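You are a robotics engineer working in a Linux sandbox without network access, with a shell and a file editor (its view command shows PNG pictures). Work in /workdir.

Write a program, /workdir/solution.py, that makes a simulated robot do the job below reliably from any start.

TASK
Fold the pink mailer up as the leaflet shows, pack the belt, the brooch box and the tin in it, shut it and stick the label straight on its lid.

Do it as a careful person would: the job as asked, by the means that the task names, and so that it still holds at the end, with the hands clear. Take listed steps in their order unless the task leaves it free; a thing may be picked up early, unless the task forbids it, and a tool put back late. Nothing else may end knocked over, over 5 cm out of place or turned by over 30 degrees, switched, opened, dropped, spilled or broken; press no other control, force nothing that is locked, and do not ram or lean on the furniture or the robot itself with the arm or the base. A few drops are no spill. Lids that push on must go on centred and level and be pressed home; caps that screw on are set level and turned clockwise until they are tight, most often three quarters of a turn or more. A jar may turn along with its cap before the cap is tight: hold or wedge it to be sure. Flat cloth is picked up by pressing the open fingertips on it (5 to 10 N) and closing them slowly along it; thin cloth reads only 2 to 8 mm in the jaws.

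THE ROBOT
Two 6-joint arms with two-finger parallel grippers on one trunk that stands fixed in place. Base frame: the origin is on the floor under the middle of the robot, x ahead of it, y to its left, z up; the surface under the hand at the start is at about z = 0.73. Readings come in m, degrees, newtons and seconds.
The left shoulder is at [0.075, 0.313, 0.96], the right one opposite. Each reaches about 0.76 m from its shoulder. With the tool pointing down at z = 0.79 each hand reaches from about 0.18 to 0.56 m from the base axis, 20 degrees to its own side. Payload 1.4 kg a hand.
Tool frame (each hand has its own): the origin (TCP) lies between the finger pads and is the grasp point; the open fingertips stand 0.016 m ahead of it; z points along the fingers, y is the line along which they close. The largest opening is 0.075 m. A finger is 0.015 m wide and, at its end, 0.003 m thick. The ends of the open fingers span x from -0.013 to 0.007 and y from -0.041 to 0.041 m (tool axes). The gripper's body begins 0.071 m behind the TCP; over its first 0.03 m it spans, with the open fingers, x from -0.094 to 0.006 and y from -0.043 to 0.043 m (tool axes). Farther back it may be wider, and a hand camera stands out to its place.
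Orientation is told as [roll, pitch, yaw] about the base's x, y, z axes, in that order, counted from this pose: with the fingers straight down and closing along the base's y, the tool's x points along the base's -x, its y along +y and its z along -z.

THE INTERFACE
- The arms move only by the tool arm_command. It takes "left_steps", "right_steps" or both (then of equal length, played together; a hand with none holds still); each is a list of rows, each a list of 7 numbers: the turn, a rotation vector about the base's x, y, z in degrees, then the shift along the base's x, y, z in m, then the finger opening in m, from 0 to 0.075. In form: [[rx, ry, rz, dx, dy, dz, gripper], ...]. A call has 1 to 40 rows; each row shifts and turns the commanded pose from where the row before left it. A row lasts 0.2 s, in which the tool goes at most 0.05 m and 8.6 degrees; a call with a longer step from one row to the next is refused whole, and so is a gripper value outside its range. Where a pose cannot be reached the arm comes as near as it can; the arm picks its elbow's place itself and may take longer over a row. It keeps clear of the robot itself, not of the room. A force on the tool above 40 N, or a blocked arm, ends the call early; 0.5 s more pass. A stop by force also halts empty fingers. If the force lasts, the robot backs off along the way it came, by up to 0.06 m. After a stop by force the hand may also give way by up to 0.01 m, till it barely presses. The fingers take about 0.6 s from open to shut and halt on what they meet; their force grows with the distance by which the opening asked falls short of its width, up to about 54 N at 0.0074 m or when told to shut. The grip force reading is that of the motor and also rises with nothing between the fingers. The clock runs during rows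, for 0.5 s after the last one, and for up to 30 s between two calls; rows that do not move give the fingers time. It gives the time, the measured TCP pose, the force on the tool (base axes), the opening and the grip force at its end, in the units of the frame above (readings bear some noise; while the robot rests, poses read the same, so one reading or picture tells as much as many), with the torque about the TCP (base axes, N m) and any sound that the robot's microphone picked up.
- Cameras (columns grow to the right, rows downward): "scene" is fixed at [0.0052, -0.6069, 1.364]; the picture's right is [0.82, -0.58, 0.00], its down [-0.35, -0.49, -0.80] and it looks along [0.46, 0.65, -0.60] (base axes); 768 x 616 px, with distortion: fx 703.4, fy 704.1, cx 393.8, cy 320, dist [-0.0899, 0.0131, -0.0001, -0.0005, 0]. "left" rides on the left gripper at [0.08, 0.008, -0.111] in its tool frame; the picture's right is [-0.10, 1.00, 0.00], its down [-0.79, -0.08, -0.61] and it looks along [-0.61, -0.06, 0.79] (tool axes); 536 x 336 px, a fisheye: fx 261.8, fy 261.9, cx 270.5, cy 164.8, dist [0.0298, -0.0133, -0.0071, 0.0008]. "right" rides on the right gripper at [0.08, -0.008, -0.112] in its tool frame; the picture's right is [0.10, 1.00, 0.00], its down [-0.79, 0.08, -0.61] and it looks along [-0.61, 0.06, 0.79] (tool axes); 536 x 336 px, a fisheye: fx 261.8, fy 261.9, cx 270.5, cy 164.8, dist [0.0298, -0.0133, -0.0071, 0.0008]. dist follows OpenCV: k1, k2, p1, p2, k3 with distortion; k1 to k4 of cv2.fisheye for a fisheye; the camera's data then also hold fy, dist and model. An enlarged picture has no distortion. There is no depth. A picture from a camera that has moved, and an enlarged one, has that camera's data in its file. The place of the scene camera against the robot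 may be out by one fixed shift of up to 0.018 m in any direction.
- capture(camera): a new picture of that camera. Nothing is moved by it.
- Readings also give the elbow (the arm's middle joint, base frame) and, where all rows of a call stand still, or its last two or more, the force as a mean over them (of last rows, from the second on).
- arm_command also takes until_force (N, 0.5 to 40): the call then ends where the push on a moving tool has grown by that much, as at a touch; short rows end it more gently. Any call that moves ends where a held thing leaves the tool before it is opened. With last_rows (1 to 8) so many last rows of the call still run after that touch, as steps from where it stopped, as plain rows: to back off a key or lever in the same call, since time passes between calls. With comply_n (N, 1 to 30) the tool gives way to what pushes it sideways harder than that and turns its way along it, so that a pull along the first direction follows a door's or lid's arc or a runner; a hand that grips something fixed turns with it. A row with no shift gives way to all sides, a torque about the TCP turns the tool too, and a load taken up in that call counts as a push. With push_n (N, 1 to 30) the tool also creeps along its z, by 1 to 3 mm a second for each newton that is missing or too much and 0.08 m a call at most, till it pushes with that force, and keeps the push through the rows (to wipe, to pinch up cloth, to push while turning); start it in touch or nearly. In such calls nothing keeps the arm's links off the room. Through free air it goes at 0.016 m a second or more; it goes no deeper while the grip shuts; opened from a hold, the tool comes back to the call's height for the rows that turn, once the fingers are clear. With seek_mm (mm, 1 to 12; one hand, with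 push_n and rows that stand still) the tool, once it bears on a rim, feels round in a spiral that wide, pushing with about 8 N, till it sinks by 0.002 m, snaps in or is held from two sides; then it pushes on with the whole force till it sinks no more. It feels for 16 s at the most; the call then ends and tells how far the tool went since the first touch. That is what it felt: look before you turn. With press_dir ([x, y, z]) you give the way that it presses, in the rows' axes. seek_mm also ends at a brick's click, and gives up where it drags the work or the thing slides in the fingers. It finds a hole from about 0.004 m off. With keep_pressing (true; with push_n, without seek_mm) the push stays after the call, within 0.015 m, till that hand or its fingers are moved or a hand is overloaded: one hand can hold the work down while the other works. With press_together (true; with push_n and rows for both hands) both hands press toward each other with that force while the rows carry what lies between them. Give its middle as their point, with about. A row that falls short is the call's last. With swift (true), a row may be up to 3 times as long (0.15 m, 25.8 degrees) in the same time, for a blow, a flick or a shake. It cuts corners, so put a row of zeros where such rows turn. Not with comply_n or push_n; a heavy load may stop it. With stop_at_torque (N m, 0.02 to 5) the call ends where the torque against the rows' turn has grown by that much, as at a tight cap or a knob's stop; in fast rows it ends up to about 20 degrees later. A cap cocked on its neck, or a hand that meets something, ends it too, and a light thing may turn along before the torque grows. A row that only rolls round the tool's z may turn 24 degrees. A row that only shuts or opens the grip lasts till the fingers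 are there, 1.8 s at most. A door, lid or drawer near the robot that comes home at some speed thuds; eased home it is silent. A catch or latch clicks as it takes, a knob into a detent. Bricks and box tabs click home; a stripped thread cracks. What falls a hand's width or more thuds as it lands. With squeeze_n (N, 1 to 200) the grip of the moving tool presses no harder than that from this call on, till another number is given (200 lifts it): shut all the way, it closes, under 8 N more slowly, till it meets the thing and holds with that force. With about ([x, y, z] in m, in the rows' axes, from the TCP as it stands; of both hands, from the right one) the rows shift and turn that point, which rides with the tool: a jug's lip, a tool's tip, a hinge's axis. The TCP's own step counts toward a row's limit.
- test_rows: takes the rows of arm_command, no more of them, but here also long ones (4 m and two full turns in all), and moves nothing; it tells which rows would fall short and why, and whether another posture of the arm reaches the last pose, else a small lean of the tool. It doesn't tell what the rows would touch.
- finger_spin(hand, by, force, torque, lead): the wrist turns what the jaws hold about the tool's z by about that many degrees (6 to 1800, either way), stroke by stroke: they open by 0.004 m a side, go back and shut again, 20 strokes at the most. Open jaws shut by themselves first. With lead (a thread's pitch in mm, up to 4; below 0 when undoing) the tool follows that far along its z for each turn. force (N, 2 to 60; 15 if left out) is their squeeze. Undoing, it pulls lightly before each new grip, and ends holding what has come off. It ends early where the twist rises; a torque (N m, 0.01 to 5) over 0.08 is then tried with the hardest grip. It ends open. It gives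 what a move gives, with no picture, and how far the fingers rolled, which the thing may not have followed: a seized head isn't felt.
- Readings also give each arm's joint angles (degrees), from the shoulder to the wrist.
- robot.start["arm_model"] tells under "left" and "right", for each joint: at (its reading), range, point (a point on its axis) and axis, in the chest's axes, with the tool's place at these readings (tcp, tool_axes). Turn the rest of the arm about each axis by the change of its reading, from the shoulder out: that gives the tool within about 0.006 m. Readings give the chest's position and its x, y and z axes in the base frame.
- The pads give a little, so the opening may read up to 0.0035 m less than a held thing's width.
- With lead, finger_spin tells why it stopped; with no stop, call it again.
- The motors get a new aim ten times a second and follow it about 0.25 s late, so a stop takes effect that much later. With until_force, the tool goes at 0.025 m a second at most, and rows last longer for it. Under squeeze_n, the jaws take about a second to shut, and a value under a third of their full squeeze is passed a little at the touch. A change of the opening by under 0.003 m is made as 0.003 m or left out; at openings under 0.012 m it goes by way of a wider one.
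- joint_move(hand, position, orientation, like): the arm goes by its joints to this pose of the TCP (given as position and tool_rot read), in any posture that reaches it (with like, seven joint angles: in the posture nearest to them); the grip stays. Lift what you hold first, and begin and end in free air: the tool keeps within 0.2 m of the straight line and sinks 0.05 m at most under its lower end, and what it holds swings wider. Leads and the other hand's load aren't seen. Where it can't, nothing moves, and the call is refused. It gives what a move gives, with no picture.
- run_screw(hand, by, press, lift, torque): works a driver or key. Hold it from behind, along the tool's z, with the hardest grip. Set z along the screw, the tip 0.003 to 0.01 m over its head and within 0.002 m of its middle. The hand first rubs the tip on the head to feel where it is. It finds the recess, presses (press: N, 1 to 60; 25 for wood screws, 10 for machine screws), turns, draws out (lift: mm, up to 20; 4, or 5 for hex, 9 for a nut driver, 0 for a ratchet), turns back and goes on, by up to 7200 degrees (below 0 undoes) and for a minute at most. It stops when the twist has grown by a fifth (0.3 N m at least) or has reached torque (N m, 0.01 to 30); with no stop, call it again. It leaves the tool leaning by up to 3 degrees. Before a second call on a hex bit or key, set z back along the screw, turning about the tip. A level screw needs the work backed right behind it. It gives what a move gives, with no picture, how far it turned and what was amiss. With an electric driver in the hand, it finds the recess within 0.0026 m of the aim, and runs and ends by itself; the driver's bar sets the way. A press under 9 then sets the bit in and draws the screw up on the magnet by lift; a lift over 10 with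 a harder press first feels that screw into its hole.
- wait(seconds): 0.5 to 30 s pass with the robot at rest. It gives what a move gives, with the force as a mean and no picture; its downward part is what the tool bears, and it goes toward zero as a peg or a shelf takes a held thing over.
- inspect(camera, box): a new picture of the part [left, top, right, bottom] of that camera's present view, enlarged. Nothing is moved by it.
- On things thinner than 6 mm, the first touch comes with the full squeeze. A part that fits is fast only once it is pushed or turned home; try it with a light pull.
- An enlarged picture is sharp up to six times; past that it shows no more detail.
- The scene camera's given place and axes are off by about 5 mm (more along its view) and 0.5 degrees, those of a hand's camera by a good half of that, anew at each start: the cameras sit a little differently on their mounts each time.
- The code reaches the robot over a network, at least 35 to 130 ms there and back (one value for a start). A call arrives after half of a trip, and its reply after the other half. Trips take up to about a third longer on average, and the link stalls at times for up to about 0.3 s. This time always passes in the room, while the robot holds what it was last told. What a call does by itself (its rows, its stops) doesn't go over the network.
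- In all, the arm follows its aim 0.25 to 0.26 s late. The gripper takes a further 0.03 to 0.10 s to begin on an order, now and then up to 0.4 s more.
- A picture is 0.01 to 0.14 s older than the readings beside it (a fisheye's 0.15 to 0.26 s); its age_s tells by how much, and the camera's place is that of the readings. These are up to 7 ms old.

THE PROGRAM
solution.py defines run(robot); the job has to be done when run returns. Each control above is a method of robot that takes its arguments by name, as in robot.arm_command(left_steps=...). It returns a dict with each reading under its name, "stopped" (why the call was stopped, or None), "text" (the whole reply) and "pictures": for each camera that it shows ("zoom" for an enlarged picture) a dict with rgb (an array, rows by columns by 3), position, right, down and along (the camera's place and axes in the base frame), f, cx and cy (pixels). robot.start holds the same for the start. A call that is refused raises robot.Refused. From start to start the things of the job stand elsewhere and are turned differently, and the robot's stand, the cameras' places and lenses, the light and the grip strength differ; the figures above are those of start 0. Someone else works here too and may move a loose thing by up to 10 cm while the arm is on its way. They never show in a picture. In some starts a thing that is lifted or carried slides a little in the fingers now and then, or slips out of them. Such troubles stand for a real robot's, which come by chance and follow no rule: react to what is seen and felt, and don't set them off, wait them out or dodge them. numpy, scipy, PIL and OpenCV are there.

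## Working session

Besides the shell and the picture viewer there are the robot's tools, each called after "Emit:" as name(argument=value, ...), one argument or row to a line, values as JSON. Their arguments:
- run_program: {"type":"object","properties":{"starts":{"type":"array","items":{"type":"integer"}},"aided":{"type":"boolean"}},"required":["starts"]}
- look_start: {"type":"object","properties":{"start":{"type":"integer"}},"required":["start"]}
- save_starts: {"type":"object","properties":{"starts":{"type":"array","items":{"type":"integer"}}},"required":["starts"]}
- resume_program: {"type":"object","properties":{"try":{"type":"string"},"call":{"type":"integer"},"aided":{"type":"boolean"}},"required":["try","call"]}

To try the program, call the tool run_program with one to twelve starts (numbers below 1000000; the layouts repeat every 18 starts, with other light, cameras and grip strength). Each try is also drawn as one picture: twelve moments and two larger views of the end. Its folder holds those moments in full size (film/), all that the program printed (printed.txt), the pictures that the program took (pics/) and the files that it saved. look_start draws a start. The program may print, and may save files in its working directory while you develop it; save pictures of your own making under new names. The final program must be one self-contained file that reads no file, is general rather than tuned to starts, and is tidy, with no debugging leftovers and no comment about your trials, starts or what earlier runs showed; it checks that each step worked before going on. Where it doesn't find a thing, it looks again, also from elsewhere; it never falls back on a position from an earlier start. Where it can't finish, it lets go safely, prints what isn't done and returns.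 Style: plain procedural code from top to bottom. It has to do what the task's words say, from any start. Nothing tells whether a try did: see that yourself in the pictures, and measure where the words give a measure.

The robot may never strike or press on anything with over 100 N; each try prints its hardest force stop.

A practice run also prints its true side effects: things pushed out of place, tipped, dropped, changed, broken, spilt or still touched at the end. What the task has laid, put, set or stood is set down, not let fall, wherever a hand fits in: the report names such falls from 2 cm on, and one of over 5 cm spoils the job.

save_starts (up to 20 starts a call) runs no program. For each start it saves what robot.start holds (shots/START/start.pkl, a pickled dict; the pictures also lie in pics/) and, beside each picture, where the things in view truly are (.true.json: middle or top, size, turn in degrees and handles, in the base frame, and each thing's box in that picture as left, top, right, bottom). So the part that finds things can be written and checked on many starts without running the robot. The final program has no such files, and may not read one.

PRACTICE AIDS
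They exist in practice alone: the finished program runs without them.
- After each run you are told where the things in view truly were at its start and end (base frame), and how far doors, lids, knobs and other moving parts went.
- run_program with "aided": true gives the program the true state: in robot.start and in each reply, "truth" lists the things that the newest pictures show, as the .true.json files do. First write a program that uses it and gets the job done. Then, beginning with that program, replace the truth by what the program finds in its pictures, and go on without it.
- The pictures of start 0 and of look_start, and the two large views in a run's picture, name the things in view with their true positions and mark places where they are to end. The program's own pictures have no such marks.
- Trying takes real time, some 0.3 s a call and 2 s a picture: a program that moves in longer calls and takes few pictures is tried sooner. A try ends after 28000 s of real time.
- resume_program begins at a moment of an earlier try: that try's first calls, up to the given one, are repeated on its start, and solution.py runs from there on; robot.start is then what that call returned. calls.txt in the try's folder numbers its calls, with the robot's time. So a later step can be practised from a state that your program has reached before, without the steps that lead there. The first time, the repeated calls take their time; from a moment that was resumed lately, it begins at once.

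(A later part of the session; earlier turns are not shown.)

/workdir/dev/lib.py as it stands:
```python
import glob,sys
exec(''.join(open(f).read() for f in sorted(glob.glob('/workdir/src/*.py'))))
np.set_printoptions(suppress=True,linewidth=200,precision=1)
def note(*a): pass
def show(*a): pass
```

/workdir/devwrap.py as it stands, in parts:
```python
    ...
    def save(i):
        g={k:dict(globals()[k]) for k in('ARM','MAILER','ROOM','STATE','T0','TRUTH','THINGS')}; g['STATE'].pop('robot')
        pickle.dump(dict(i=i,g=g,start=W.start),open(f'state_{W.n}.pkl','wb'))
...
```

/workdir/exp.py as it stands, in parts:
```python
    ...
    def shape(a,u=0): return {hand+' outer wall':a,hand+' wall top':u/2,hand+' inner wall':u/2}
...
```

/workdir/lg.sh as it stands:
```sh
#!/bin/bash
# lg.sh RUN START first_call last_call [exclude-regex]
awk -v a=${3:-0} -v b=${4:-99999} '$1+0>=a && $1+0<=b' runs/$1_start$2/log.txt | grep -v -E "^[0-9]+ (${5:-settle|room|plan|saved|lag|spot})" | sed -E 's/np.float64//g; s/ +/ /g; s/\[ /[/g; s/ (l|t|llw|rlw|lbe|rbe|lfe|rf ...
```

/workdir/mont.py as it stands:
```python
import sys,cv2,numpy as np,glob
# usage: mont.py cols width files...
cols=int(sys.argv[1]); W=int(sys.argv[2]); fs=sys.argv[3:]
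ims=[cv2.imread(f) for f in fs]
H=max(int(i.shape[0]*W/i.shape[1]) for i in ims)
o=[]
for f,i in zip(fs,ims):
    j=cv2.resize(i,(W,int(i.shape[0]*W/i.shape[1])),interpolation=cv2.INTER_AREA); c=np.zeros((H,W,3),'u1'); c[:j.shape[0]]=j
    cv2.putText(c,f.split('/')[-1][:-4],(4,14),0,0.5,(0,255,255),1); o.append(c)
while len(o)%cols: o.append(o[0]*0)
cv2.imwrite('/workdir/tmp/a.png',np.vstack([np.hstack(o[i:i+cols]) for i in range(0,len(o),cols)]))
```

```bash
cd /workdir; grep "=====" runs/092_start64/log.txt | cut -c1-100; W=260 ./lg.sh 092 64 875 980 | head -70
```

```text
0 ===== 0 get_ready t=0 real=0
165 ===== 1 do_front_wall t=184 real=194
359 ===== 2 do_back_wall t=409 real=388
470 ===== 3 do_right_ears t=562 real=551
613 ===== 4 do_left_ears t=720 real=748
750 ===== 5 do_left_side t=863 real=930
868 ===== 6 do_right_side t=1015 real=1097
884 place 24.0 [350. -45. 730.5] -90.0 0
895 STOP turned down the arms cannot make a move: right hand would fall short: row 14, 15, 16, 17 (row 14: the arm would meet the other arm; short by 0.005 m and 1.0 degre
896 STOP turned down the arms cannot make a move: right hand would fall short: row 20 (row 20: the arm would meet the other arm; short by 0.006 m and 1.0 degrees; no clear
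897 STOP turned down the arms cannot make a move: right hand would fall short: row 19 (row 19: the arm would meet the other arm; short by 0.006 m and 2.0 degrees; no clear
898 STOP turned down the arms cannot make a move: right hand would fall short: row 33, 34, 35 (row 33: the arm would meet the other arm; short by 0.018 m and 2.0 degrees; 
899 STOP turned down the arms cannot make a move: right hand would fall short: row 19 (row 19: the arm would meet the other arm; short by 0.009 m and 2.0 degrees; no clear
899 TROUBLE the arms cannot make a move: right hand would fall short: row 19 (row 19: the arm would meet the other arm; short by 0.009 m and 2.0 degrees; no clear posture reaches the last pose from here; it does with the tool turned by [7.0, -12.0, 6.0] degree
905 LOOK 3 c=0.92 moved 0.4,1.1,-0.0 | err 0.3,-2.6,1.0 | M[347 -56 732] -92 t0 bw=90 fw=88 lbe=90 lfe=90 liw=91 low=90 lwt=90 rbe=87
912 rocked l aim [-88.6 30.9 16.3] is [-90.1 33.1 18.3] M[344 -53 751] -92 t13 bw=90 fw=88 lbe=90 lfe=90 liw=91 low=90 lwt=90 riw=1 rwt=1
923 rolled 31.0 r aim [65. 32. 22.7] is [64. 65.5 61.5] M[353 -52 732] -89 t0 lbe=89 lfe=90 liw=91 low=90 lwt=90 rbe=88 riw=2 row=42 rwt=114
933 squeezed 9 0.0 r aim [84.5 32. 17. ] is [69.7 74.7 66.6] M[356 -50 732] -88 t0 lbe=89 lfe=90 liw=91 low=90 lwt=90 rbe=93 riw=8 rlw=-3 row=38 rwt=110
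937 lock 13 0.0 F27 r aim [84.5 32. 12. ] is [70.5 75.1 63.6] M[356 -50 732] -88 t0 lbe=89 lfe=90 liw=91 low=90 lwt=90 rbe=97 riw=10 rlw=-3 row=38 rwt=109
939 lock 19 0.0 F29 r aim [84.5 32. 12. ] is [70.4 76.2 64.7] M[356 -50 732] -88 t0 lbe=89 lfe=90 liw=91 low=90 lwt=90 rbe=100 riw=10 rlw=-3 row=38 rwt=109
941 lock 23 0.0 F32 r aim [84.5 32. 12. ] is [70.8 76.5 64.7] M[356 -50 732] -87 t0 lbe=89 lfe=90 liw=91 low=90 lwt=90 rbe=102 riw=10 rlw=-3 row=39 rwt=109
946 pressed F30 r aim [83. 32. 12.] is [66.2 76.2 63.5] M[357 -50 732] -87 t0 bw=84 lbe=89 lfe=90 liw=91 low=90 lwt=90 rbe=103 riw=10 row=37
958 squeezed 9 0.0 r aim [84.5 32. 17. ] is [65.9 75.9 65.8] M[357 -50 732] -88 t0 bw=84 lbe=89 lfe=90 liw=91 low=90 lwt=90 l=-9 rbe=114 riw=9 rlw=-2 row=39 rwt=111
962 lock 13 0.0 F23 r aim [84.5 32. 12. ] is [68. 75.8 62. ] M[357 -50 732] -88 t0 lbe=89 lfe=90 liw=91 low=90 lwt=90 rbe=116 riw=9 rlw=-2 row=39 rwt=111
964 lock 19 0.0 F29 r aim [84.5 32. 12. ] is [69.3 75.7 62.3] M[357 -50 732] -88 t0 lbe=89 lfe=90 liw=91 low=90 lwt=90 rbe=118 riw=9 rlw=-2 row=39 rwt=112
966 lock 23 0.0 F31 r aim [84.5 32. 12. ] is [69.1 75.5 62.2] M[357 -50 732] -88 t0 lbe=89 lfe=90 liw=91 low=90 lwt=90 rbe=120 riw=9 rlw=-2 row=39 rwt=112
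970 STOP stopped in row 4 (right hand): the arm was blocked; the commanded pose
972 STOP stopped in row 25 (right hand): the force on the tool passed its limit
974 STOP stopped in row 25 (right hand): the force on the tool passed its limit
974 TROUBLE an arm was stopped: stopped in row 25 (right hand): the force on the tool passed its limit at 41 N (the readings are from after the stop); the commanded pose is now the measured one
```

```bash
cd /workdir; for s in 72 73 65; do echo "--- $s"; a=$(grep "===== 6" runs/092_start$s/log.txt | cut -d' ' -f1); W=230 ./lg.sh 092 $s $a $((a+150)) "STOP turned|lock " | head -14; done
```

```text
--- 72
880 LOOK 6 c=0.89 moved 3.9,3.7,0.3 bw:87 low:86 | err 1.0,-1.2,0.1 | M[383 39 731] -88 t0 lbe=90 lfe=90 liw=89 low=90 lwt=90 rwt=1
880 saved
880 ===== 6 do_right_side t=1013 real=1095
892 settle left 3 [-0. -0.5 0.8]
896 place 6.1 [358. 0. 730.8] -90.0 0
912 LOOK 3 c=0.90 moved -0.7,1.1,0.6 | err 0.4,-1.1,0.9 | M[358 10 733] -88 t1 bw=89 fw=88 lbe=90 lfe=90 liw=90 low=90 lwt=90 rbe=90
912 room right 0.0
919 rocked l aim [-87.2 31.7 16.6] is [-89.8 28.7 14.9] M[353 15 751] -88 t12 bw=89 fw=88 lbe=90 lfe=90 liw=90 low=90 lwt=90 rwt=1
930 rolled 28.5 r aim [65. 32. 22.7] is [52.5 60.2 67.5] M[361 13 731] -85 t0 lbe=89 lfe=89 liw=90 low=90 lwt=91 rbe=101 riw=3 row=78 rwt=98
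940 squeezed 9 0.0 r aim [84.5 32. 17. ] is [71.3 64.7 62.9] M[364 15 731] -84 t0 lbe=89 lfe=90 liw=90 low=90 lwt=91 rbe=112 riw=1 rlw=-4 row=82 rwt=98
946 STOP stopped in row 4 (right hand): the force on the tool passed its limit 
948 STOP stopped in row 25 (right hand): the force on the tool passed its limit
950 STOP stopped in row 29 (right hand): the force on the tool passed its limit
950 TROUBLE an arm was stopped: stopped in row 29 (right hand): the force on the tool passed its limit at 40 N (the readings are from after the stop); the commanded pose is now the measured one
--- 73
908 LOOK 6 c=0.84 moved -1.8,1.0,1.5 bw:86 low:86 | err 0.6,-0.0,0.3 | M[380 -12 731] -89 t0 lfe=90 low=90 lwt=90 rfe=90
908 saved
908 ===== 6 do_right_side t=982 real=1116
914 settle left 1 [-0.6 0.4 -0.6]
918 place 1.0 [366. -15. 729.8] -90.0 0
933 TROUBLE the arms cannot make a move: right hand would fall short: row 24, 25, 26 (row 24: the arm would meet the other arm; short by 0.005 m and 0.0 degrees; no clear posture reaches the last pose from here; it does with the t
939 LOOK 3 c=0.86 moved 1.6,1.6,0.5 | err 1.6,-1.8,0.6 | M[374 -21 731] -91 t0 bw=88 fw=88 lbe=90 lfe=90 liw=91 low=90 lwt=90 rbe=92
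939 room right 0.0
946 rocked l aim [-89.5 31.1 16.1] is [-88.7 30.5 17.5] M[371 -20 751] -91 t12 bw=88 fw=88 lbe=90 lfe=90 liw=91 low=90 lwt=90
957 rolled 55.2 r aim [65. 32. 22.7] is [79.3 26. 12.9] M[373 -19 731] -91 t0 lbe=90 lfe=90 liw=91 low=90 lwt=90 rbe=87 rfe=90 riw=12 row=36 rwt=104
961 squeezed 0 54.4 r aim [84.5 32. 17. ] is [108.1 26.8 12.1] M[374 -18 731] -90 t0 lbe=90 lfe=90 liw=91 low=90 lwt=90 rbe=81 rfe=90 riw=19 row=32 rwt=102
966 pressed F32 r aim [83. 32. 12.] is [107.1 27. 9.4] M[374 -18 731] -90 t0 lbe=90 lfe=90 liw=91 low=90 lwt=90 rbe=82 rfe=90 riw=19 row=32 rwt=103
972 squeezed 0 54.0 r aim [84.5 32. 17. ] is [107.7 27.2 12.7] M[374 -17 731] -90 t0 lbe=90 lfe=90 liw=90 low=90 lwt=90 rbe=81 rfe=90 riw=32 row=33 rwt=90
977 pressed F27 r aim [83. 32. 12.] is [106.2 28.2 11.6] M[374 -17 731] -90 t0 lbe=90 lfe=90 liw=90 low=90 lwt=90 rbe=80 rfe=90 riw=29 row=32 rwt=93
--- 65
942 LOOK 6 c=0.95 moved 0.4,1.2,0.6 bw:86 low:87 | err -2.0,-1.6,-0.5 | M[377 -42 731] -90 t0 lwt=89 rbe=87 rfe=91 riw=1 rwt=1
942 saved
942 ===== 6 do_right_side t=1108 real=1156
954 settle left 3 [-0.6 1.6 -0.3]
958 place 2.8 [358. -30. 730.5] -90.0 0
973 TROUBLE the arms cannot make a move: right hand would fall short: row 18, 19, 20 (row 18: the arm would meet the other arm; short by 0.005 m and 1.0 degrees; no clear posture reaches the last pose from here; it does with the t
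979 LOOK 3 c=0.95 moved 0.5,-1.8,0.9 | err -0.1,-3.8,-0.3 | M[369 -29 732] -89 t0 bw=88 fw=88 lbe=90 lfe=90 liw=91 low=90 lwt=89 rbe=86
979 room right 0.1
986 rocked l aim [-88.2 35.1 16.4] is [-89.7 33.2 15.4] M[367 -26 750] -90 t12 bw=88 fw=88 lbe=90 lfe=90 liw=91 low=90 lwt=89 riw=1 rwt=1
997 rolled 27.7 r aim [65. 32. 22.7] is [60.3 38.2 31.3] M[369 -28 731] -89 t0 lbe=90 lfe=90 liw=91 low=90 lwt=90 rbe=89 rfe=89 riw=55 row=89 rwt=98
1005 squeezed 6 8.5 r aim [84.5 32. 17. ] is [80.7 30.9 18.1] M[369 -27 732] -90 t0 lbe=90 lfe=90 liw=91 low=90 lwt=90 rbe=90 rfe=90 riw=105 row=90 rwt=75
1014 pressed F25 click, click r aim [83. 32. 12.] is [77.6 30.5 14.9] M[369 -27 731] -90 t0 lbe=90 lfe=90 liw=91 low=90 lwt=90 rbe=89 rfe=89 riw=89 row=89 rwt=91
1022 place 36.7 [398. -15. 730.5] -90.0 0
1053 LOOK 6 c=0.91 moved -1.4,3.3,-2.1 row:90 | err -0.9,2.4,-0.3 | M[408 -13 731] -92 t0 lfe=90 lwt=88 rbe=90 rfe=90 riw=89 row=90 rwt=91
```

```bash
cd /workdir; grep -h -E "rolled" runs/089_start*/log.txt runs/092_start*/log.txt | grep " r aim" | cut -c1-200; cat dev/trace.py; ls runs/092_start64 runs/092_start64/film
```

```text
936 rolled 26.5 r aim [65.  32.  22.7] is [57.8 38.7 29.6] M[368 -11 731] -89 t0 lbe=90 lfe=90 liw=92 low=90 lwt=88 rbe=89 rfe=89 riw=57 row=89 rwt=98
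870 rolled 27.5 r aim [65.  32.  22.7] is [60.6 38.5 31.7] M[380  -7 731] -89 t0 lbe=90 lfe=90 liw=90 low=90 lwt=91 rbe=90 rfe=90 riw=54 row=90 rwt=99
858 rolled 27.8 r aim [65.  32.  22.7] is [60.4 38.7 31.4] M[377  -4 731] -84 t0 lbe=90 lfe=90 liw=90 low=90 lwt=90 rbe=89 rfe=89 riw=55 row=89 rwt=98
970 rolled 27.9 r aim [65.  32.  22.7] is [58.7 36.8 28.9] M[375   6 731] -90 t0 lbe=90 lfe=90 liw=90 low=90 lwt=90 rbe=89 rfe=89 riw=56 row=89 rwt=98
870 rolled 28.1 r aim [65.  32.  22.7] is [62.  39.1 29.2] M[359  15 731] -88 t0 lbe=90 lfe=90 liw=90 low=90 lwt=91 rbe=89 rfe=89 riw=56 row=89 rwt=98
937 rolled 28.3 r aim [65.  32.  22.7] is [60.6 38.2 30. ] M[374 -20 731] -91 t0 lbe=90 lfe=90 liw=90 low=90 lwt=90 rbe=89 rfe=89 riw=55 row=89 rwt=98
914 rolled 27.7 r aim [65.  32.  22.7] is [61.  39.8 33.1] M[370   2 731] -90 t0 lbe=90 lfe=90 liw=91 low=90 lwt=89 rbe=89 rfe=89 riw=54 row=89 rwt=98
926 rolled 28.3 r aim [65.  32.  22.7] is [60.  37.1 29.3] M[372 -11 731] -90 t0 lbe=90 lfe=90 liw=91 low=90 lwt=89 rbe=89 rfe=90 riw=55 row=89 rwt=98
864 rolled 27.0 r aim [65.  32.  22.7] is [61.  37.6 31. ] M[355  25 731] -89 t0 lbe=90 lfe=90 liw=90 low=90 lwt=90 rbe=89 rfe=89 riw=56 row=89 rwt=98
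924 rolled 27.5 r aim [65.  32.  22.7] is [60.6 37.6 27.7] M[400 -13 731] -89 t0 lbe=90 lfe=90 liw=91 low=90 lwt=89 rbe=89 rfe=90 riw=56 row=90 rwt=98
974 rolled 26.8 r aim [65.  32.  22.7] is [61.5 39.2 33.9] M[403  10 731] -88 t0 lbe=90 lfe=90 liw=90 low=90 lwt=90 rbe=89 rfe=89 riw=54 row=89 rwt=98
936 rolled 28.1 r aim [65.  32.  22.7] is [62.7 38.8 33.1] M[379  72 731] -83 t0 lbe=90 lfe=90 liw=91 low=90 lwt=89 rbe=90 rfe=90 riw=54 row=89 rwt=98
923 rolled 31.0 r aim [65.  32.  22.7] is [64.  65.5 61.5] M[353 -52 732] -89 t0 lbe=89 lfe=90 liw=91 low=90 lwt=90 rbe=88 riw=2 row=42 rwt=114
1059 rolled 28.5 r aim [65.  32.  22.7] is [66.3 31.4 22. ] M[387  93 732] -84 t0 lbe=90 lfe=90 liw=91 low=90 lwt=90 rbe=86 rfe=90 row=34 rwt=53
1260 rolled 29.0 r aim [65.  32.  22.7] is [67.7 31.1 21.2] M[391  95 731] -84 t0 bw=91 lbe=90 lfe=90 liw=91 low=90 lwt=89 rbe=87 rfe=88 riw=-1 row=34 rwt=53
1457 rolled 28.8 r aim [65.  32.  22.7] is [67.9 31.6 21. ] M[395  93 732] -85 t0 bw=91 lbe=90 lfe=90 liw=91 low=90 lwt=89 rbe=87 rfe=88 riw=-1 row=34 rwt=53
997 rolled 27.7 r aim [65.  32.  22.7] is [60.3 38.2 31.3] M[369 -28 731] -89 t0 lbe=90 lfe=90 liw=91 low=90 lwt=90 rbe=89 rfe=89 riw=55 row=89 rwt=98
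893 rolled 25.4 r aim [65.  32.  22.7] is [58.7 39.7 30.6] M[369 -40 732] -91 t0 lbe=90 lfe=90 liw=91 low=90 lwt=89 rbe=89 rfe=90 riw=58 row=89 rwt=98
972 rolled 27.8 r aim [65.  32.  22.7] is [59.7 40.4 32.5] M[358   1 731] -89 t0 lbe=90 lfe=90 liw=91 low=90 lwt=90 rbe=89 rfe=90 riw=54 row=89 rwt=98
951 rolled 27.5 r aim [65.  32.  22.7] is [59.9 35.6 27.7] M[363 -22 731] -89 t0 lbe=90 lfe=90 liw=90 low=90 lwt=91 rbe=89 rfe=89 riw=57 row=89 rwt=98
876 rolled 26.7 r aim [65.  32.  22.7] is [59.  40.1 29.6] M[377  -4 731] -84 t0 lbe=90 lfe=90 liw=93 low=90 lwt=87 rbe=90 rfe=90 riw=57 row=89 rwt=98
930 rolled 28.5 r aim [65.  32.  22.7] is [52.5 60.2 67.5] M[361  13 731] -85 t0 lbe=89 lfe=89 liw=90 low=90 lwt=91 rbe=101 riw=3 rlw=-1 row=78 rwt=98
1037 rolled 28.5 r aim [65.  32.  22.7] is [63.7 38.6 27.7] M[357  12 731] -86 t0 lbe=90 lfe=90 liw=91 low=90 lwt=90 rbe=101 rfe=101 riw=8 row=2 rwt=154
1238 rolled 29.4 r aim [65.  32.  22.7] is [62.9 32.3 21.6] M[361  13 731] -88 t0 lbe=90 lfe=90 liw=91 low=90 lwt=90 rbe=100 rfe=100 riw=68 row=10 rwt=113
1439 rolled 29.1 r aim [65.  32.  22.7] is [63.4 31.6 19.7] M[363  14 731] -88 t0 lbe=90 lfe=90 liw=91 low=90 lwt=90 rbe=100 rfe=100 riw=67 row=10 rwt=114
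957 rolled 55.2 r aim [65.  32.  22.7] is [79.3 26.  12.9] M[373 -19 731] -91 t0 lbe=90 lfe=90 liw=91 low=90 lwt=90 rbe=87 rfe=90 riw=12 row=36 rwt=104
1153 rolled 28.8 r aim [65.  32.  22.7] is [59.5 32.7 21.6] M[367 -37 731] -91 t0 bw=89 lbe=90 lfe=90 liw=92 low=90 lwt=89 rbe=90 rfe=90 row=38 rwt=38
1352 rolled 28.8 r aim [65.  32.  22.7] is [57.8 33.1 20.7] M[370 -38 731] -90 t0 lbe=90 lfe=90 liw=92 low=90 lwt=89 rbe=91 rfe=88 riw=10 row=38 rwt=37
991 rolled 27.2 r aim [65.  32.  22.7] is [60.5 41.4 36. ] M[385  73 731] -73 t0 lbe=90 lfe=90 liw=91 low=90 lwt=90 rbe=89 rfe=89 riw=50 row=89 rwt=98
953 rolled 28.3 r aim [65.  32.  22.7] is [59.6 41.5 33.2] M[398  84 731] -83 t0 lbe=90 lfe=90 liw=97 low=90 lwt=84 rbe=90 rfe=90 riw=52 row=89 rwt=98
# trace.py RUN START hand a b [state call] : measured pose (no flex) in the mailer's frame for each call
import sys,pickle,glob
exec(open('/workdir/dev/lib.py').read()); sys.path.insert(0,'/workdir/dev'); from vw import records
run=f'{sys.argv[1]}_start{sys.argv[2]}'; hs={'l':['left'],'r':['right'],'b':HANDS}[sys.argv[3]]; a,b=map(int,sys.argv[4:6])
r=[r for r in records(run) if r['n']<=b][-1]; ARM.update(r['ARM']); MAILER.update(r['MAILER'])
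f=open(f'/workdir/runs/{run}/replies.pkl','rb')
while 1:
    try: n,k,kw,rep=pickle.load(f)
    except EOFError: break
    if a<=n<=b and k in('arm_command','wait'):
        STATE['reply']=rep; s=f"{n} {max([len(v) for v in kw.values() if isinstance(v,list)],default=0)}r sq{kw.get('squeeze_n','')}"
        for h in hs:
            q=read_joints(h); p,R=forward(h,q+joint_error(h,q))[:2]; z=R[:,2]@turn(MAILER['yaw']*UP)
            s+=f" | {in_mailer(p).round(1)} t{np.degrees(np.arccos(-z[2])):.0f} h{angle_of(z[0],z[1]):.0f} gap{read_gap(h):.1f} g{rep[h+'_grasp_force']:.0f} F{(vec(*rep[h+'_wrist_force'])@turn(MAILER['yaw']*UP)).round()}"
        print(s,rep.get('heard') or '',(rep['stopped'] or '')[:50])
runs/092_start64:
calls.txt
film
film.png
log.txt
pics
printed.txt
replies.pkl
solution.py
state_0.pkl
state_1011.pkl
state_1210.pkl
state_1411.pkl
state_1608.pkl
state_165.pkl
state_217.pkl
state_267.pkl
state_359.pkl
state_470.pkl
state_613.pkl
state_750.pkl
state_868.pkl
views.pkl

runs/092_start64/film:
00_0s.png
01_51s.png
02_101s.png
03_171s.png
04_269s.png
05_415s.png
06_652s.png
07_808s.png
08_1000s.png
09_1233s.png
10_1520s.png
11_1857s.png
```

```bash
cd /workdir; cat dev/side.py dev/zz.py | head -40; python3 dev/trace.py 092 64 b 905 925; python3 dev/trace.py 092 72 b 912 932;  python3 dev/trace.py 092 73 b 940 958; python3 dev/trace.py 092 68 b 955 973
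```

```text
# side.py RUN START a b [RUN START a b ..]: side views (true mailer frame) with the right fingers, at calls with truth
import sys,pickle,glob
exec(open('/workdir/dev/lib.py').read()); sys.path.insert(0,'/workdir/dev'); from vw import records
from PIL import Image,ImageDraw
rows=[]
A=sys.argv[1:]
for i in range(0,len(A),4):
    run=f'{A[i]}_start{A[i+1]}'; a,b=int(A[i+2]),int(A[i+3])
    r=[r for r in records(run) if r['n']<=a+15][-1]; ARM.update(r['ARM']); MAILER.update(r['MAILER']); T0=r['T0']
    f=open(f'/workdir/runs/{run}/replies.pkl','rb'); row=[]; first=None
    while 1:
        try: n,k,kw,rep=pickle.load(f)
        except EOFError: break
        if k in('arm_command','wait'): STATE['reply']=rep
        if a<=n<=b and k=='inspect' and rep.get('truth'):
            T={t['name']:t for t in rep['truth']} if isinstance(rep['truth'],list) else rep['truth']
            m=T['pink mailer']; c=1000*vec(*m['centre'])
            if first is None: first=(c,m['yaw'],MAILER['place'].copy(),MAILER['yaw'])
            MAILER['place']=first[2]+(c-first[0])*(1,1,0); MAILER['yaw']=first[3]+m['yaw']-first[1]
            for kk,t in T.items():
                if 'now' in t:
                    nm=[p for p in PANELS if p in kk]
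                    if nm: MAILER['folds'][max(nm,key=len)]=t['now']
            im=Image.new('RGB',(260,330),'white'); d=ImageDraw.Draw(im)
            P=lambda p:(130+1.5*p[1],325-1.5*p[2])
            for name,(R,t) in folded().items():
                if name in('base','front wall','back wall','lid','tuck','right lid wing'):
                    pts=[P(in_mailer(R@vec(x,y,0)+t)) for x,y in PANELS[name]['outline']]; d.line(pts+pts[:1],fill='red' if 'wing' not in name else 'pink',width=3 if 'wing' not in name else 1)
            q=read_joints('right'); p,R=forward('right',q+joint_error('right',q,0))[:2]; g=read_gap('right')
            for s in(1,-1):
                d.polygon([P(in_mailer(p+R@vec(0,s*(g/2+y),z))) for y,z in((0,0),(3,0),(12,-70),(0,-70))],fill='gray')
            d.text((2,2),f"{A[i+1]}:{n} l{fold('lid'):.0f} t{fold('tuck'):.0f} g{g:.0f}",fill='black'); row.append(np.array(im))
    rows.append(row)
w=max(map(len,rows)); Image.fromarray(np.vstack([np.hstack(r+[r[0]*0]*(w-len(r))) for r in rows])).save('/workdir/tmp/a.png')
# zz.py RUN START cols width call [call..] : montage of the pictures taken at (or last before) these calls
import sys,glob,re,os
d=glob.glob(f'/workdir/runs/{sys.argv[1]}_start{sys.argv[2]}')[0]
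calls=[(int(l.split()[0]),l.split()[3]) for l in open(d+'/calls.txt') if l[0].isdigit() and l.split()[3].rstrip(':') in('inspect','capture')]
pics=sorted((f for f in glob.glob(d+'/pics/*.png') if not os.path.basename(f).startswith('000_')),key=lambda f:int(os.path.basename(f).split('_')[0]))
if len(pics)!=len(calls): print('mismatch',len(pics),len(calls))
907 7r sq | [-82.9  32.6  15.8] t47 h90 gap8.5 g59 F[ 1.  1. 11.] | [276.  -13.1  79.5] t27 h135 gap0.0 g46 F[ 0. -0.  1.]  
909 3r sq | [-82.9  32.5  15.8] t47 h90 gap8.5 g59 F[ 1.  1. 11.] | [241.3  -0.5  47.9] t38 h137 gap0.0 g46 F[ 1. -1.  1.]  
911 10r sq | [-89.7  34.2  18.3] t49 h79 gap8.5 g59 F[ 1. -0. -0.] | [241.3  -0.6  47.9] t38 h137 gap0.0 g46 F[ 1. -1. -0.]  
914 7r sq | [-89.7  34.2  18.3] t49 h79 gap8.5 g58 F[1. 0. 0.] | [201.4  -0.4  23.5] t39 h138 gap0.0 g46 F[1. 0. 1.]  
916 11r sq | [-84.9  31.9  15.5] t47 h90 gap8.5 g59 F[-0. -1. 11.] | [196.9   2.9  39.9] t38 h136 gap0.0 g46 F[ 2.  1. -1.]  
918 36r sq | [-84.9  32.1  15.6] t47 h90 gap8.5 g58 F[1. 2. 9.] | [68.3 20.  76.8] t45 h117 gap58.9 g0 F[ 2. -4.  8.]  
920 2r sq | [-88.1  34.1  15.6] t48 h91 gap8.5 g59 F[ 0. -0. 11.] | [72.3 37.3 71. ] t49 h111 gap61.9 g0 F[ 1. -0.  5.]  
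922 12r sq6 | [-88.6  34.5  15.5] t48 h91 gap8.7 g59 F[ 0.  1. 11.] | [79.9 65.8 60.6] t58 h89 gap31.0 g4 F[ 4. -8. 17.]  
925 3r sq | [-90.   35.1  15.5] t48 h92 gap8.7 g59 F[-0.  0. 11.] | [78.5 69.1 60.2] t59 h90 gap31.0 g4 F[ 4. -9. 19.]  
914 10r sq | [-84.8  30.   13. ] t48 h90 gap8.6 g54 F[ 1.  2. 11.] | [287.5   1.   64.5] t32 h121 gap0.0 g41 F[0. 1. 2.]  
916 4r sq | [-84.9  30.   13. ] t48 h90 gap8.6 g54 F[ 1.  1. 11.] | [241.6   1.9  48.1] t45 h126 gap0.0 g41 F[-0. -3.  4.]  
918 10r sq | [-90.7  28.9  14.9] t49 h79 gap8.6 g54 F[1. 0. 1.] | [240.3   1.6  47.6] t45 h127 gap0.0 g40 F[ 0. -0.  1.]  
921 7r sq | [-90.7  28.9  14.9] t49 h79 gap8.6 g54 F[ 1. -0.  1.] | [201.3   1.1  22. ] t44 h126 gap0.0 g41 F[0. 0. 1.]  
923 11r sq | [-85.8  29.2  13.4] t48 h90 gap8.6 g54 F[0. 3. 8.] | [198.4   4.6  40. ] t45 h125 gap0.0 g40 F[ 1.  1. -1.]  
925 36r sq | [-86.3  29.1  12.8] t48 h91 gap8.6 g54 F[-1.  1.  9.] | [63.1 26.9 78.4] t50 h114 gap58.9 g0 F[ 1. -3.  9.]  
927 1r sq | [-86.5  29.2  12.9] t48 h91 gap8.6 g53 F[-1. -2. 15.] | [64.9 37.6 78.1] t52 h111 gap61.8 g0 F[ 1. -3.  7.]  
929 12r sq6 | [-88.1  29.9  12.9] t48 h92 gap8.6 g54 F[-1.  2. 11.] | [65.4 61.7 66.3] t57 h93 gap28.5 g1 F[ 5. -9. 18.]  
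932 3r sq | [-89.5  30.8  13. ] t48 h92 gap8.6 g54 F[ 1.  2. 12.] | [62.7 65.4 66.5] t58 h93 gap28.5 g1 F[  6. -12.  20.]  
941 10r sq | [-83.5  29.2  13. ] t47 h90 gap8.4 g51 F[-0.  1. 11.] | [272.9   3.8  61.9] t35 h122 gap0.0 g40 F[1. 1. 1.]  
943 3r sq | [-83.5  29.2  13. ] t47 h90 gap8.4 g51 F[-1.  1. 12.] | [240.    5.6  48.9] t44 h126 gap0.0 g39 F[1. 1. 1.]  
945 10r sq | [-87.3  31.4  17.5] t50 h78 gap8.4 g51 F[ 1. -1.  0.] | [238.9   5.2  48.7] t44 h126 gap0.0 g40 F[1. 0. 1.]  
948 7r sq | [-89.   32.7  18. ] t50 h79 gap8.4 g51 F[-0. -1. -1.] | [207.6   7.   22. ] t44 h123 gap0.0 g39 F[3. 1. 2.]  
950 11r sq | [-86.1  28.8  13.2] t47 h90 gap8.4 g51 F[-1.  1.  9.] | [196.6   6.7  40.3] t45 h124 gap0.0 g39 F[ 2.  0. -1.]  
952 36r sq | [-86.2  28.9  13.2] t47 h90 gap8.4 g51 F[-1.  2.  9.] | [67.3 29.2 75.8] t49 h111 gap58.4 g0 F[ 3. -6. 10.]  
954 1r sq | [-86.2  28.8  13.2] t47 h90 gap8.4 g51 F[-1. -1. 12.] | [76.7 25.7 59.5] t47 h108 gap61.6 g0 F[1. 2. 4.]  
956 12r sq6 | [-86.4  28.9  13.1] t47 h90 gap8.4 g51 F[-2.  0. 10.] | [108.2  27.6  15.1] t47 h84 gap55.2 g6 F[ 8. -4.  6.]  
955 2r sq | [-88.   29.4  10.9] t47 h90 gap8.5 g54 F[-0. -0. 12.] | [72.2 31.  15.8] t48 h93 gap27.5 g2 F[-0.  0.  4.]  
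957 6r sq200 | [-88.1  29.4  10.9] t47 h90 gap8.5 g53 F[-0.  0. 12.] | [79.4 29.5 17.7] t48 h91 gap8.5 g53 F[-0.  0.  2.]  
959 4r sq4 | [-88.1  29.4  10.9] t47 h90 gap8.5 g53 F[ 0.  0. 12.] | [79.4 29.6 17.7] t48 h91 gap9.2 g6 F[0. 1. 2.]  
961 7r sq4 | [-88.1  29.5  10.8] t47 h90 gap8.5 g52 F[-0. -0. 12.] | [80.2 29.1 14.7] t48 h90 gap9.4 g6 F[ 1. -2. 17.] click, click 
963 2r sq4 | [-88.1  29.5  10.8] t47 h90 gap8.5 g53 F[-0.  0. 10.] | [80.1 27.2 12. ] t48 h90 gap9.4 g7 F[-0. -2. 23.]  
965 4r sq200 | [-87.8  29.3  10.8] t47 h90 gap8.5 g53 F[-0. -0. 10.] | [78.  24.8  9.9] t48 h91 gap18.0 g0 F[-2.  1. 24.]  
968 6r sq | [-87.9  29.3  10.8] t47 h90 gap8.5 g54 F[-1. -2. 14.] | [80.2 30.8 16.9] t48 h91 gap18.4 g0 F[-2.  2. -2.]  
970 1r sq | [-87.9  29.2  10.9] t47 h90 gap8.5 g53 F[-1. -0. 13.] | [80.4 30.6 16.6] t48 h91 gap18.4 g0 F[-1. -0. -1.]  
972 10r sq200 | [-87.9  29.3  10.9] t47 h90 gap8.5 g53 F[-2. -1. 11.] | [78.6 30.4 81.3] t48 h93 gap30.3 g0 F[-2.  2. -4.]  
```

```bash
cd /workdir; for rs in "092 68" "092 65" "092 67" "092 70" "092 74" "092 75" "092 66" "089 49" "089 55" "089 58" "089 60"; do set -- $rs; n=$(grep -E "rolled.* r aim" runs/$1_start$2/log.txt | head -1 | cut -d' ' -f1); echo "-- $rs $n"; python3 dev/trace.py $1 $2 r $((n-6)) $n; done; cat dev/zz.py | tail -8
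```

```text
-- 092 68 951
946 36r sq | [68.6 15.5 68. ] t47 h112 gap59.3 g0 F[-1.  0.  4.]  
948 1r sq | [72.2 14.3 58.5] t47 h110 gap59.3 g1 F[-0. -0.  2.]  
950 12r sq6 | [72.1 32.6 26.8] t49 h93 gap27.5 g1 F[ 1. -2.  4.]  
-- 092 65 997
992 36r sq | [69.9 17.  69.7] t47 h113 gap59.4 g1 F[ 0. -0.  5.]  
994 1r sq | [72.9 17.9 61.8] t47 h111 gap59.2 g0 F[-0. -2.  4.]  
996 12r sq6 | [74.1 37.4 30.4] t50 h94 gap27.7 g1 F[ 1. -1.  2.]  
-- 092 67 972
967 36r sq | [73.8 23.5 69.7] t48 h113 gap59.5 g0 F[1. 1. 3.]  
969 1r sq | [75.9 23.9 63. ] t47 h112 gap59.5 g0 F[0. 1. 2.]  
971 12r sq6 | [75.7 42.9 31.5] t50 h94 gap27.8 g1 F[-0. -1.  4.]  
-- 092 70 876
871 36r sq | [70.3 21.5 69.5] t48 h111 gap59.0 g1 F[1. 0. 3.]  
873 1r sq | [71.8 21.5 61.7] t48 h110 gap62.0 g0 F[0. 0. 2.]  
875 12r sq6 | [74.3 42.5 28.7] t50 h92 gap26.7 g2 F[ 0. -2.  4.]  
-- 092 74 991
986 36r sq | [76.1 18.8 74.6] t40 h121 gap59.2 g0 F[ 0. -1.  2.]  
988 2r sq | [75.  19.4 60.4] t42 h117 gap62.1 g0 F[-0. -0.  1.]  
990 12r sq6 | [78.  43.5 35.1] t50 h95 gap27.2 g1 F[ 2. -2.  4.]  
-- 092 75 953
948 36r sq | [70.  22.4 68.9] t48 h112 gap58.8 g0 F[1. 1. 4.]  
950 1r sq | [72.9 21.6 59. ] t48 h111 gap61.9 g0 F[-0. -0.  3.]  
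952 12r sq6 | [74.1 41.6 32.2] t50 h93 gap28.3 g1 F[-1.  1.  2.]  
-- 092 66 893
888 36r sq | [76.  21.5 68. ] t48 h113 gap59.0 g0 F[-1. -1.  3.]  
890 1r sq | [77.7 21.5 60.2] t48 h111 gap62.2 g0 F[1. 1. 2.]  
892 12r sq6 | [76.1 40.2 29.6] t50 h95 gap25.4 g1 F[ 2. -3.  4.]  
-- 089 49 936
931 36r sq | [78.5 18.9 66.8] t51 h108 gap59.2 g0 F[ 1. -2.  2.]  
933 1r sq | [76.1 21.4 62.4] t51 h108 gap61.9 g0 F[ 1. -1.  2.]  
935 12r sq6 | [73.7 37.  28.6] t50 h94 gap26.5 g1 F[-0. -3.  4.]  
-- 089 55 937
932 36r sq | [71.1 22.3 70.1] t48 h113 gap59.5 g1 F[-1.  1.  2.]  
934 1r sq | [75.  21.8 60.5] t48 h111 gap59.4 g0 F[1. 1. 4.]  
936 12r sq6 | [75.5 42.4 29. ] t50 h94 gap28.3 g1 F[-1.  0.  0.]  
-- 089 58 914
909 36r sq | [69.7 18.7 70.1] t47 h113 gap59.0 g0 F[0. 0. 4.]  
911 1r sq | [70.7 19.5 64.1] t48 h112 gap62.0 g0 F[0. 1. 2.]  
913 12r sq6 | [74.4 41.2 32.2] t50 h93 gap27.7 g1 F[ 1. -2.  1.]  
-- 089 60 864
859 36r sq | [68.  18.6 69. ] t48 h113 gap59.2 g0 F[0. 1. 2.]  
861 1r sq | [70.7 18.8 61.8] t48 h112 gap62.1 g0 F[-0. -0.  2.]  
863 12r sq6 | [72.4 37.8 30.1] t50 h94 gap27.0 g1 F[ 0. -1.  2.]  
# zz.py RUN START cols width call [call..] : montage of the pictures taken at (or last before) these calls
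import sys,glob,re,os
d=glob.glob(f'/workdir/runs/{sys.argv[1]}_start{sys.argv[2]}')[0]
calls=[(int(l.split()[0]),l.split()[3]) for l in open(d+'/calls.txt') if l[0].isdigit() and l.split()[3].rstrip(':') in('inspect','capture')]
pics=sorted((f for f in glob.glob(d+'/pics/*.png') if not os.path.basename(f).startswith('000_')),key=lambda f:int(os.path.basename(f).split('_')[0]))
if len(pics)!=len(calls): print('mismatch',len(pics),len(calls))
fs=[[p for (n,_),p in zip(calls,pics) if n<=int(c)][-1] for c in sys.argv[5:]]
os.system(f'python3 /workdir/mont.py {sys.argv[3]} {sys.argv[4]} '+' '.join(fs))
```

```bash
cd /workdir; python3 dev/zz.py 092 64 2 520 912 923; cp tmp/a.png tmp/a1.png;  python3 dev/zz.py 092 72 2 520 919 930; cp tmp/a.png tmp/a2.png; python3 dev/zz.py 092 73 2 520 946 957; cp tmp/a.png tmp/a3.png; python3 -c "
from PIL import Image
import numpy as np
ims=[np.array(Image.open(f'/workdir/tmp/a{i}.png').convert('RGB')) for i in (1,2,3)]
w=min(i.shape[1] for i in ims)
Image.fromarray(np.vstack([i[:,:w] for i in ims])).save('/workdir/tmp/b.png')"; cat mont.py
```

```text
import sys,cv2,numpy as np,glob
# usage: mont.py cols width files...
cols=int(sys.argv[1]); W=int(sys.argv[2]); fs=sys.argv[3:]
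ims=[cv2.imread(f) for f in fs]
H=max(int(i.shape[0]*W/i.shape[1]) for i in ims)
o=[]
for f,i in zip(fs,ims):
    j=cv2.resize(i,(W,int(i.shape[0]*W/i.shape[1])),interpolation=cv2.INTER_AREA); c=np.zeros((H,W,3),'u1'); c[:j.shape[0]]=j
    cv2.putText(c,f.split('/')[-1][:-4],(4,14),0,0.5,(0,255,255),1); o.append(c)
while len(o)%cols: o.append(o[0]*0)
cv2.imwrite('/workdir/tmp/a.png',np.vstack([np.hstack(o[i:i+cols]) for i in range(0,len(o),cols)]))
```

View /workdir/tmp/b.png

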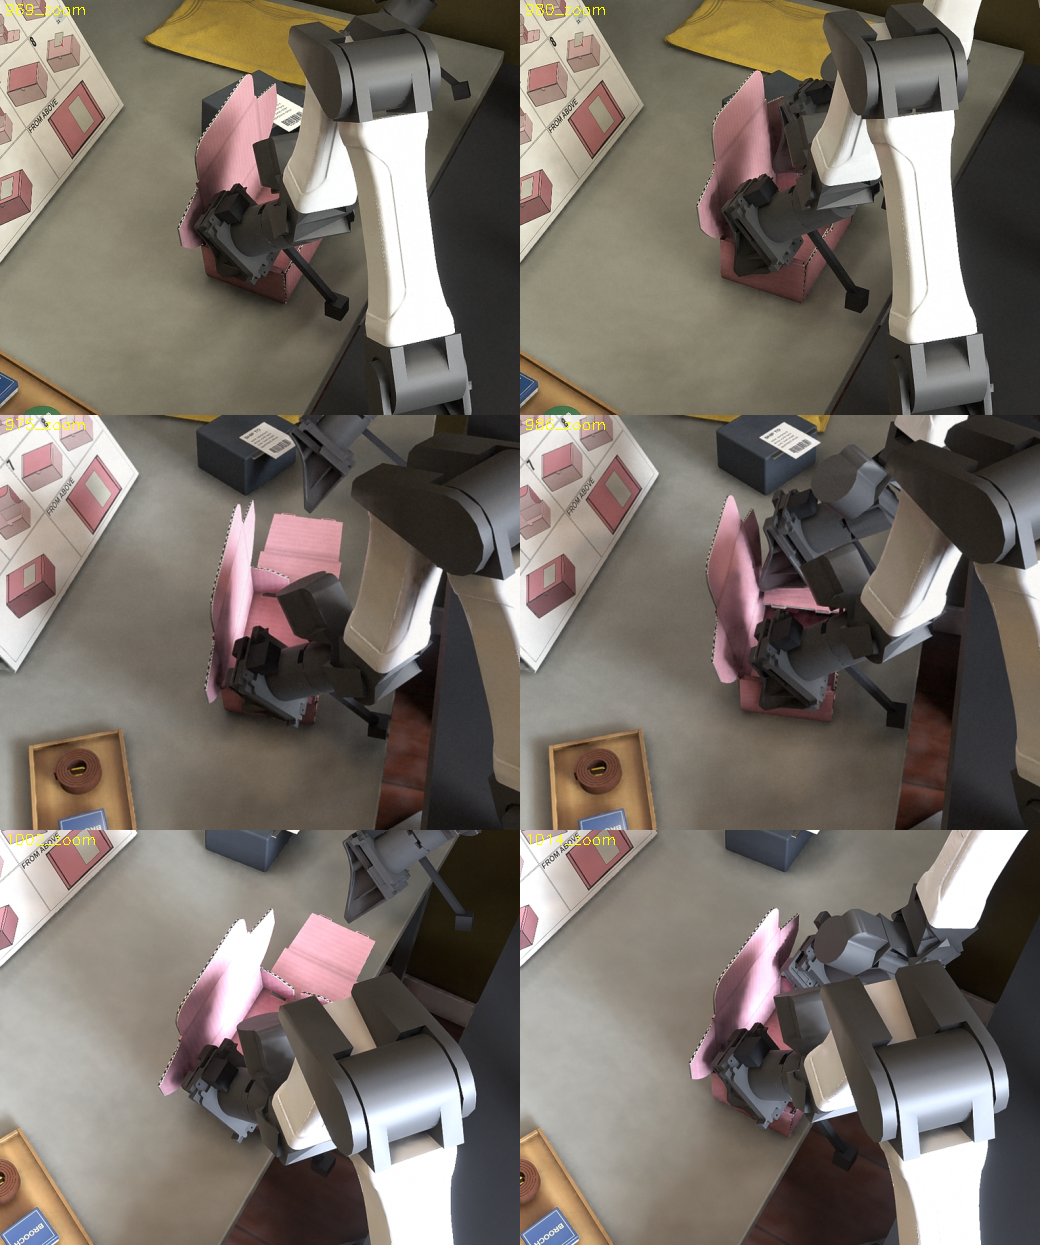

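```bash
cd /workdir; cat src/60_moves.py
```

```text
# ---------------------------------------------------------------- ways of handling the card
# A hand that is at work has a way out, by which it leaves when it is done or when something goes wrong.

def tool(z, x):
    """Tool axes from directions in the mailer's frame."""
    return axes(along_mailer(*z), along_mailer(*x))


def slanted(tilt, heading, roll=0.0):
    """Tool axes that point down and, by the tilt, along a heading in the mailer's frame (0 is X, 90 is Y)."""
    out = vec(cos(heading), sin(heading), 0)
    R = tool(sin(tilt) * out - cos(tilt) * UP, -out)
    return turn(roll * R[:, 2]) @ R


def overhang(R, thickness=3.0):
    """How far the lowest corner of a fingertip lies under the middle of its end."""
    return 4.0 * abs(R[2, 0]) + thickness * abs(R[2, 1])


def shifted(way, shift=(0, 0, 0), **changes):
    return {**way, "p": way["p"] + shift, **changes}


def slack(way, rise=0.0):
    return shifted(way, rise * UP, force=np.zeros(3), torque=np.zeros(3))


def carried(way, place, yaw):
    """A waypoint as it is when the mailer has gone to another place."""
    T = turn((yaw - MAILER["yaw"]) * UP)
    return {**way, "p": place + (way["p"] - MAILER["place"]) @ T.T, "R": T @ way["R"], "force": way["force"] @ T.T}


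def pause(seconds):
    STATE["reply"] = STATE["robot"].wait(seconds=seconds)


def enter(hand, path, bulk=0.0):
    """Go to the beginning of a path, which is also the way out."""
    travel(hand, path[0], rest=0, bulk=bulk)
    ARM[hand]["way_out"] = path[::-1]


def release(hand, way_out=None):
    """Ease off, open as far as on the way in, and leave."""
    way, out = ARM[hand]["aim"], way_out or ARM[hand]["way_out"]
    ARM[hand]["way_out"] = []
    if out:
        out = out[np.argmin([np.linalg.norm(w["p"] - way["p"]) for w in out]):]
        out = [pose(w["p"], w["R"], w["gap"]) for w in out]
        opened = pose(way["p"], way["R"], out[0]["gap"])
        if opened["gap"] > way.get("shut", way["gap"]) + 3:
            move({hand: slack(way)}, push=3, rest=0)
            out = [opened, opened] + out
        move({hand: out}, speed=11, rest=0, squeeze_n=200)


def withdraw():
    """Both hands let go, the one that holds the mailer down last, and go home."""
    order = sorted(HANDS, key=lambda hand: ARM[hand].get("holding", False))
    for hand in order:
        release(hand)
        ARM[hand]["holding"] = False
    STATE["at work on"] = ()
    for hand in order[::-1]:
        go_home(hand)


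def go_home(hand):
    way = ARM[hand]["aim"]
    if np.linalg.norm(way["p"] - home(hand)["p"]) > 15:
        travel(hand, home(hand), rest=0)
    if not ARM[hand]["exact"]:
        jump(hand, home(hand))


def land(hand, way):
    """From above a place, come down gently and then press as the waypoint says."""
    move({hand: slack(way, 5)}, speed=8, rest=0)
    if np.linalg.norm(true_pose(hand)[0] - slack(way, 5)["p"]) > 15:
        raise Failed(f"something is in the {hand} hand's way")
    move({hand: [slack(way, -1.5), shifted(way, force=-4 * UP)]}, speed=1.5, push=1, rest=0)
    move({hand: way}, push=3)


def press_on(hand, way, force, entry=25 * UP):
    enter(hand, [shifted(slack(way), entry), slack(way, 8), slack(way)])
    land(hand, shifted(way, force=-force * UP))
    show(hand, "press")  #dev


def holding_pose(hand, spots, beside, folds, force, gaps, entry=25 * UP, toll=0.0):
    """A pose to press at one of some spots, out of the way of the other hand and of the coming folds, or None.

    Each spot costs a toll more than the one before it.
    """
    best, least = None, np.inf
    for (rank, gap), (number, spot) in product(enumerate(gaps), enumerate(spots)):
        level = (np.abs(JAW_LINE[:, 2]) < 0.02) | (gap == 0)
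        k = knot((*spot, CARD)[:3], -UP, [{}, *folds], -force * UP, gap, only=level & (POINTING[:, 2] < -0.55))
        stances, cost, _ = knot_costs(hand, k, beside)
        cost = cost + crowding(hand, shifted(slack(knot_pose(k, stances)), entry), k["shapes"][:1], beside[:1])
        cost = cost + 0.01 * np.degrees(np.arccos(-POINTING[stances, 2])) ** 2 + 60 * rank + toll * number
        if len(cost) and cost.min() < least:
            best, least = knot_pose(k, stances[cost.argmin()]), cost.min()
    note("hold", hand, least)  #dev
    return best


def hold(hand, spots, beside, folds, force=18.0, gaps=(60, 40, 0)):
    """Press the mailer down while the other hand works on it."""
    way = holding_pose(hand, spots, beside, folds, force, gaps)
    if way is None:
        raise Failed(f"there is no room for the {hand} hand to hold the mailer")
    press_on(hand, way, force)
    ARM[hand]["holding"] = True


def pinch(hand, path):
    """Go in along a path and shut the fingers on the faces of a panel."""
    enter(hand, path)
    settle(hand)
    move({hand: path[1:]}, speed=10)
    settle(hand)
    move({hand: shifted(path[-1], gap=CARD, shut=0)}, rest=3, squeeze_n=200)
    show(hand, f"pinched {read_gap(hand):.1f}")  #dev
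    if not 1 < read_gap(hand) < 5:
        raise Failed(f"the {hand} hand did not get hold of the card")
    ARM[hand]["holding"] = True


def bear(hand, force, point=None):
    """Bear down on what a hand has pinched, as if at another point if one is given."""
    way = ARM[hand]["aim"]
    lever = np.zeros(3) if point is None else point - way["p"]
    move({hand: shifted(way, force=-force * UP, torque=cross(lever, -force * UP) / 1000)}, push=2.5, rest=0)


def softness(hand, direction):
    """Millimetres by which the fingertips give to a newton."""
    slopes = direction @ jacobian(hand, ARM[hand]["q"])[:3]
    return float((np.degrees(slopes) / 1000 / STIFFNESS) @ slopes)


def follow(hand, path, hinge, axis, most=3.0):
    """Push a flap round its crease, as hard as it takes to keep up with the waypoints. A pinching hand bears the push."""
    holder, extra, moved, got = other(hand), 0.0, np.zeros(3), cross(axis, contact(path[0]) - hinge)
    grip, (p0, R0) = ARM[holder]["aim"], true_pose(holder)
    for aim in path:
        lag, aimed = 0.0, cross(axis, contact(aim) - hinge)
        if angle_of(got @ aimed, cross(aimed, got) @ axis) > 24:
            continue
        for _ in range(3):
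            way = shifted(aim, moved, force=turn(-lag / 2 * axis) @ (aim["force"] + extra * unit(aimed)))
            if "shut" in grip:
                back = -0.8 * way["force"] * (1, 1, 0)
                brace = dict(grip, force=grip["force"] + back, torque=cross(way["p"] - grip["p"], back) / 1000)
                move({hand: way, holder: brace}, speed=8, push=2, rest=0)
                p, R = true_pose(holder)
                moved = p + R @ R0.T @ (hinge - p0) - hinge
            else:
                move({hand: way}, speed=6, push=2, rest=0)
            p, R = true_pose(hand)
            got = cross(axis, contact(dict(way, p=p, R=R)) - hinge - moved)
            lag = angle_of(got @ aimed, cross(got, aimed) @ axis)
            note(f"lag {lag:.0f} r {np.linalg.norm(got):.0f} extra {extra:.1f} moved {moved.round()}", tstr())  #dev
            behind = np.radians(lag) * np.linalg.norm(aimed)
            last, extra = extra, float(np.clip(extra + 0.7 * behind / softness(hand, unit(aimed)), -0.7, most))
            if lag < 10 or last == most:
                break
        if lag > 45:
            raise Failed(f"a flap does not give way to the {hand} hand")


def fold_flap(hand, name, spot, top, forces, reach=42, surges=()):
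    """Fold a flap over with the shut fingers, while the other hand holds the mailer. The spot is on its crease.

    At a stiff crease the fingers go on slowly, with surges of so many newtons, till it gives.
    """
    start, hinge, frame = fold(name), on_panel(name, *spot), panel_axes(name, {name: 0})
    out, face = PANELS[name]["out"] @ frame, frame[2]

    def at(angle, r=reach, away=0.0, share=1.0, rise=0.0):
        push = -sin(angle) * out + cos(angle) * face
        point = hinge + r * (cos(angle) * out + sin(angle) * face) - (CARD / 2 + away) * push + rise * UP
        force = share * (np.interp(angle, (42, 70), forces) if start < 40 else forces[1])
        return knot(point, push, {name: angle}, force * push, only=POINTING @ push > -0.5, panel=name)

    angles = np.linspace(start, top, int((top - start) / 15) + 2)[1:]
    path = plan(hand, [at(start, reach + 26, 14, 0, 20), at(start, away=12, share=0), at(start, share=0),
                       *(at(angle) for angle in angles)])
    grip = ARM[other(hand)]["aim"]
    enter(hand, path)
    move({hand: path[1]}, speed=10)
    settle(hand)
    move({hand: path[2]}, speed=6, rest=0)
    first = 3 + np.abs(angles - 36).argmin()
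    harder = [between(path[first], path[first + 1], k / len(surges)) for k in range(len(surges)) if start < 40]
    harder = [dict(way, force=surge * unit(way["force"])) for way, surge in zip(harder, surges)]
    follow(hand, path[3:first + 1] + harder + path[first + 1:], on_mailer(*hinge), along_mailer(*cross(out, face)))
    pause(2)
    closeup(); show(hand, name)  #dev
    rest = MAILER["folds"][name] = 0.6 * (top - 9)
    back = [slack(way) for way, angle in zip(path[2:], (start, *angles)) if angle > rest - 28][::-1]
    away = least_crowded(hand, ([shifted(back[-1], a * along_mailer(*out) + b * UP)] for a, b in ((35, 15), (20, 25), (8, 25))))[1]
    move({hand: back + (away or []), other(hand): grip}, speed=12, rest=0)
    ARM[hand]["way_out"] = []
```

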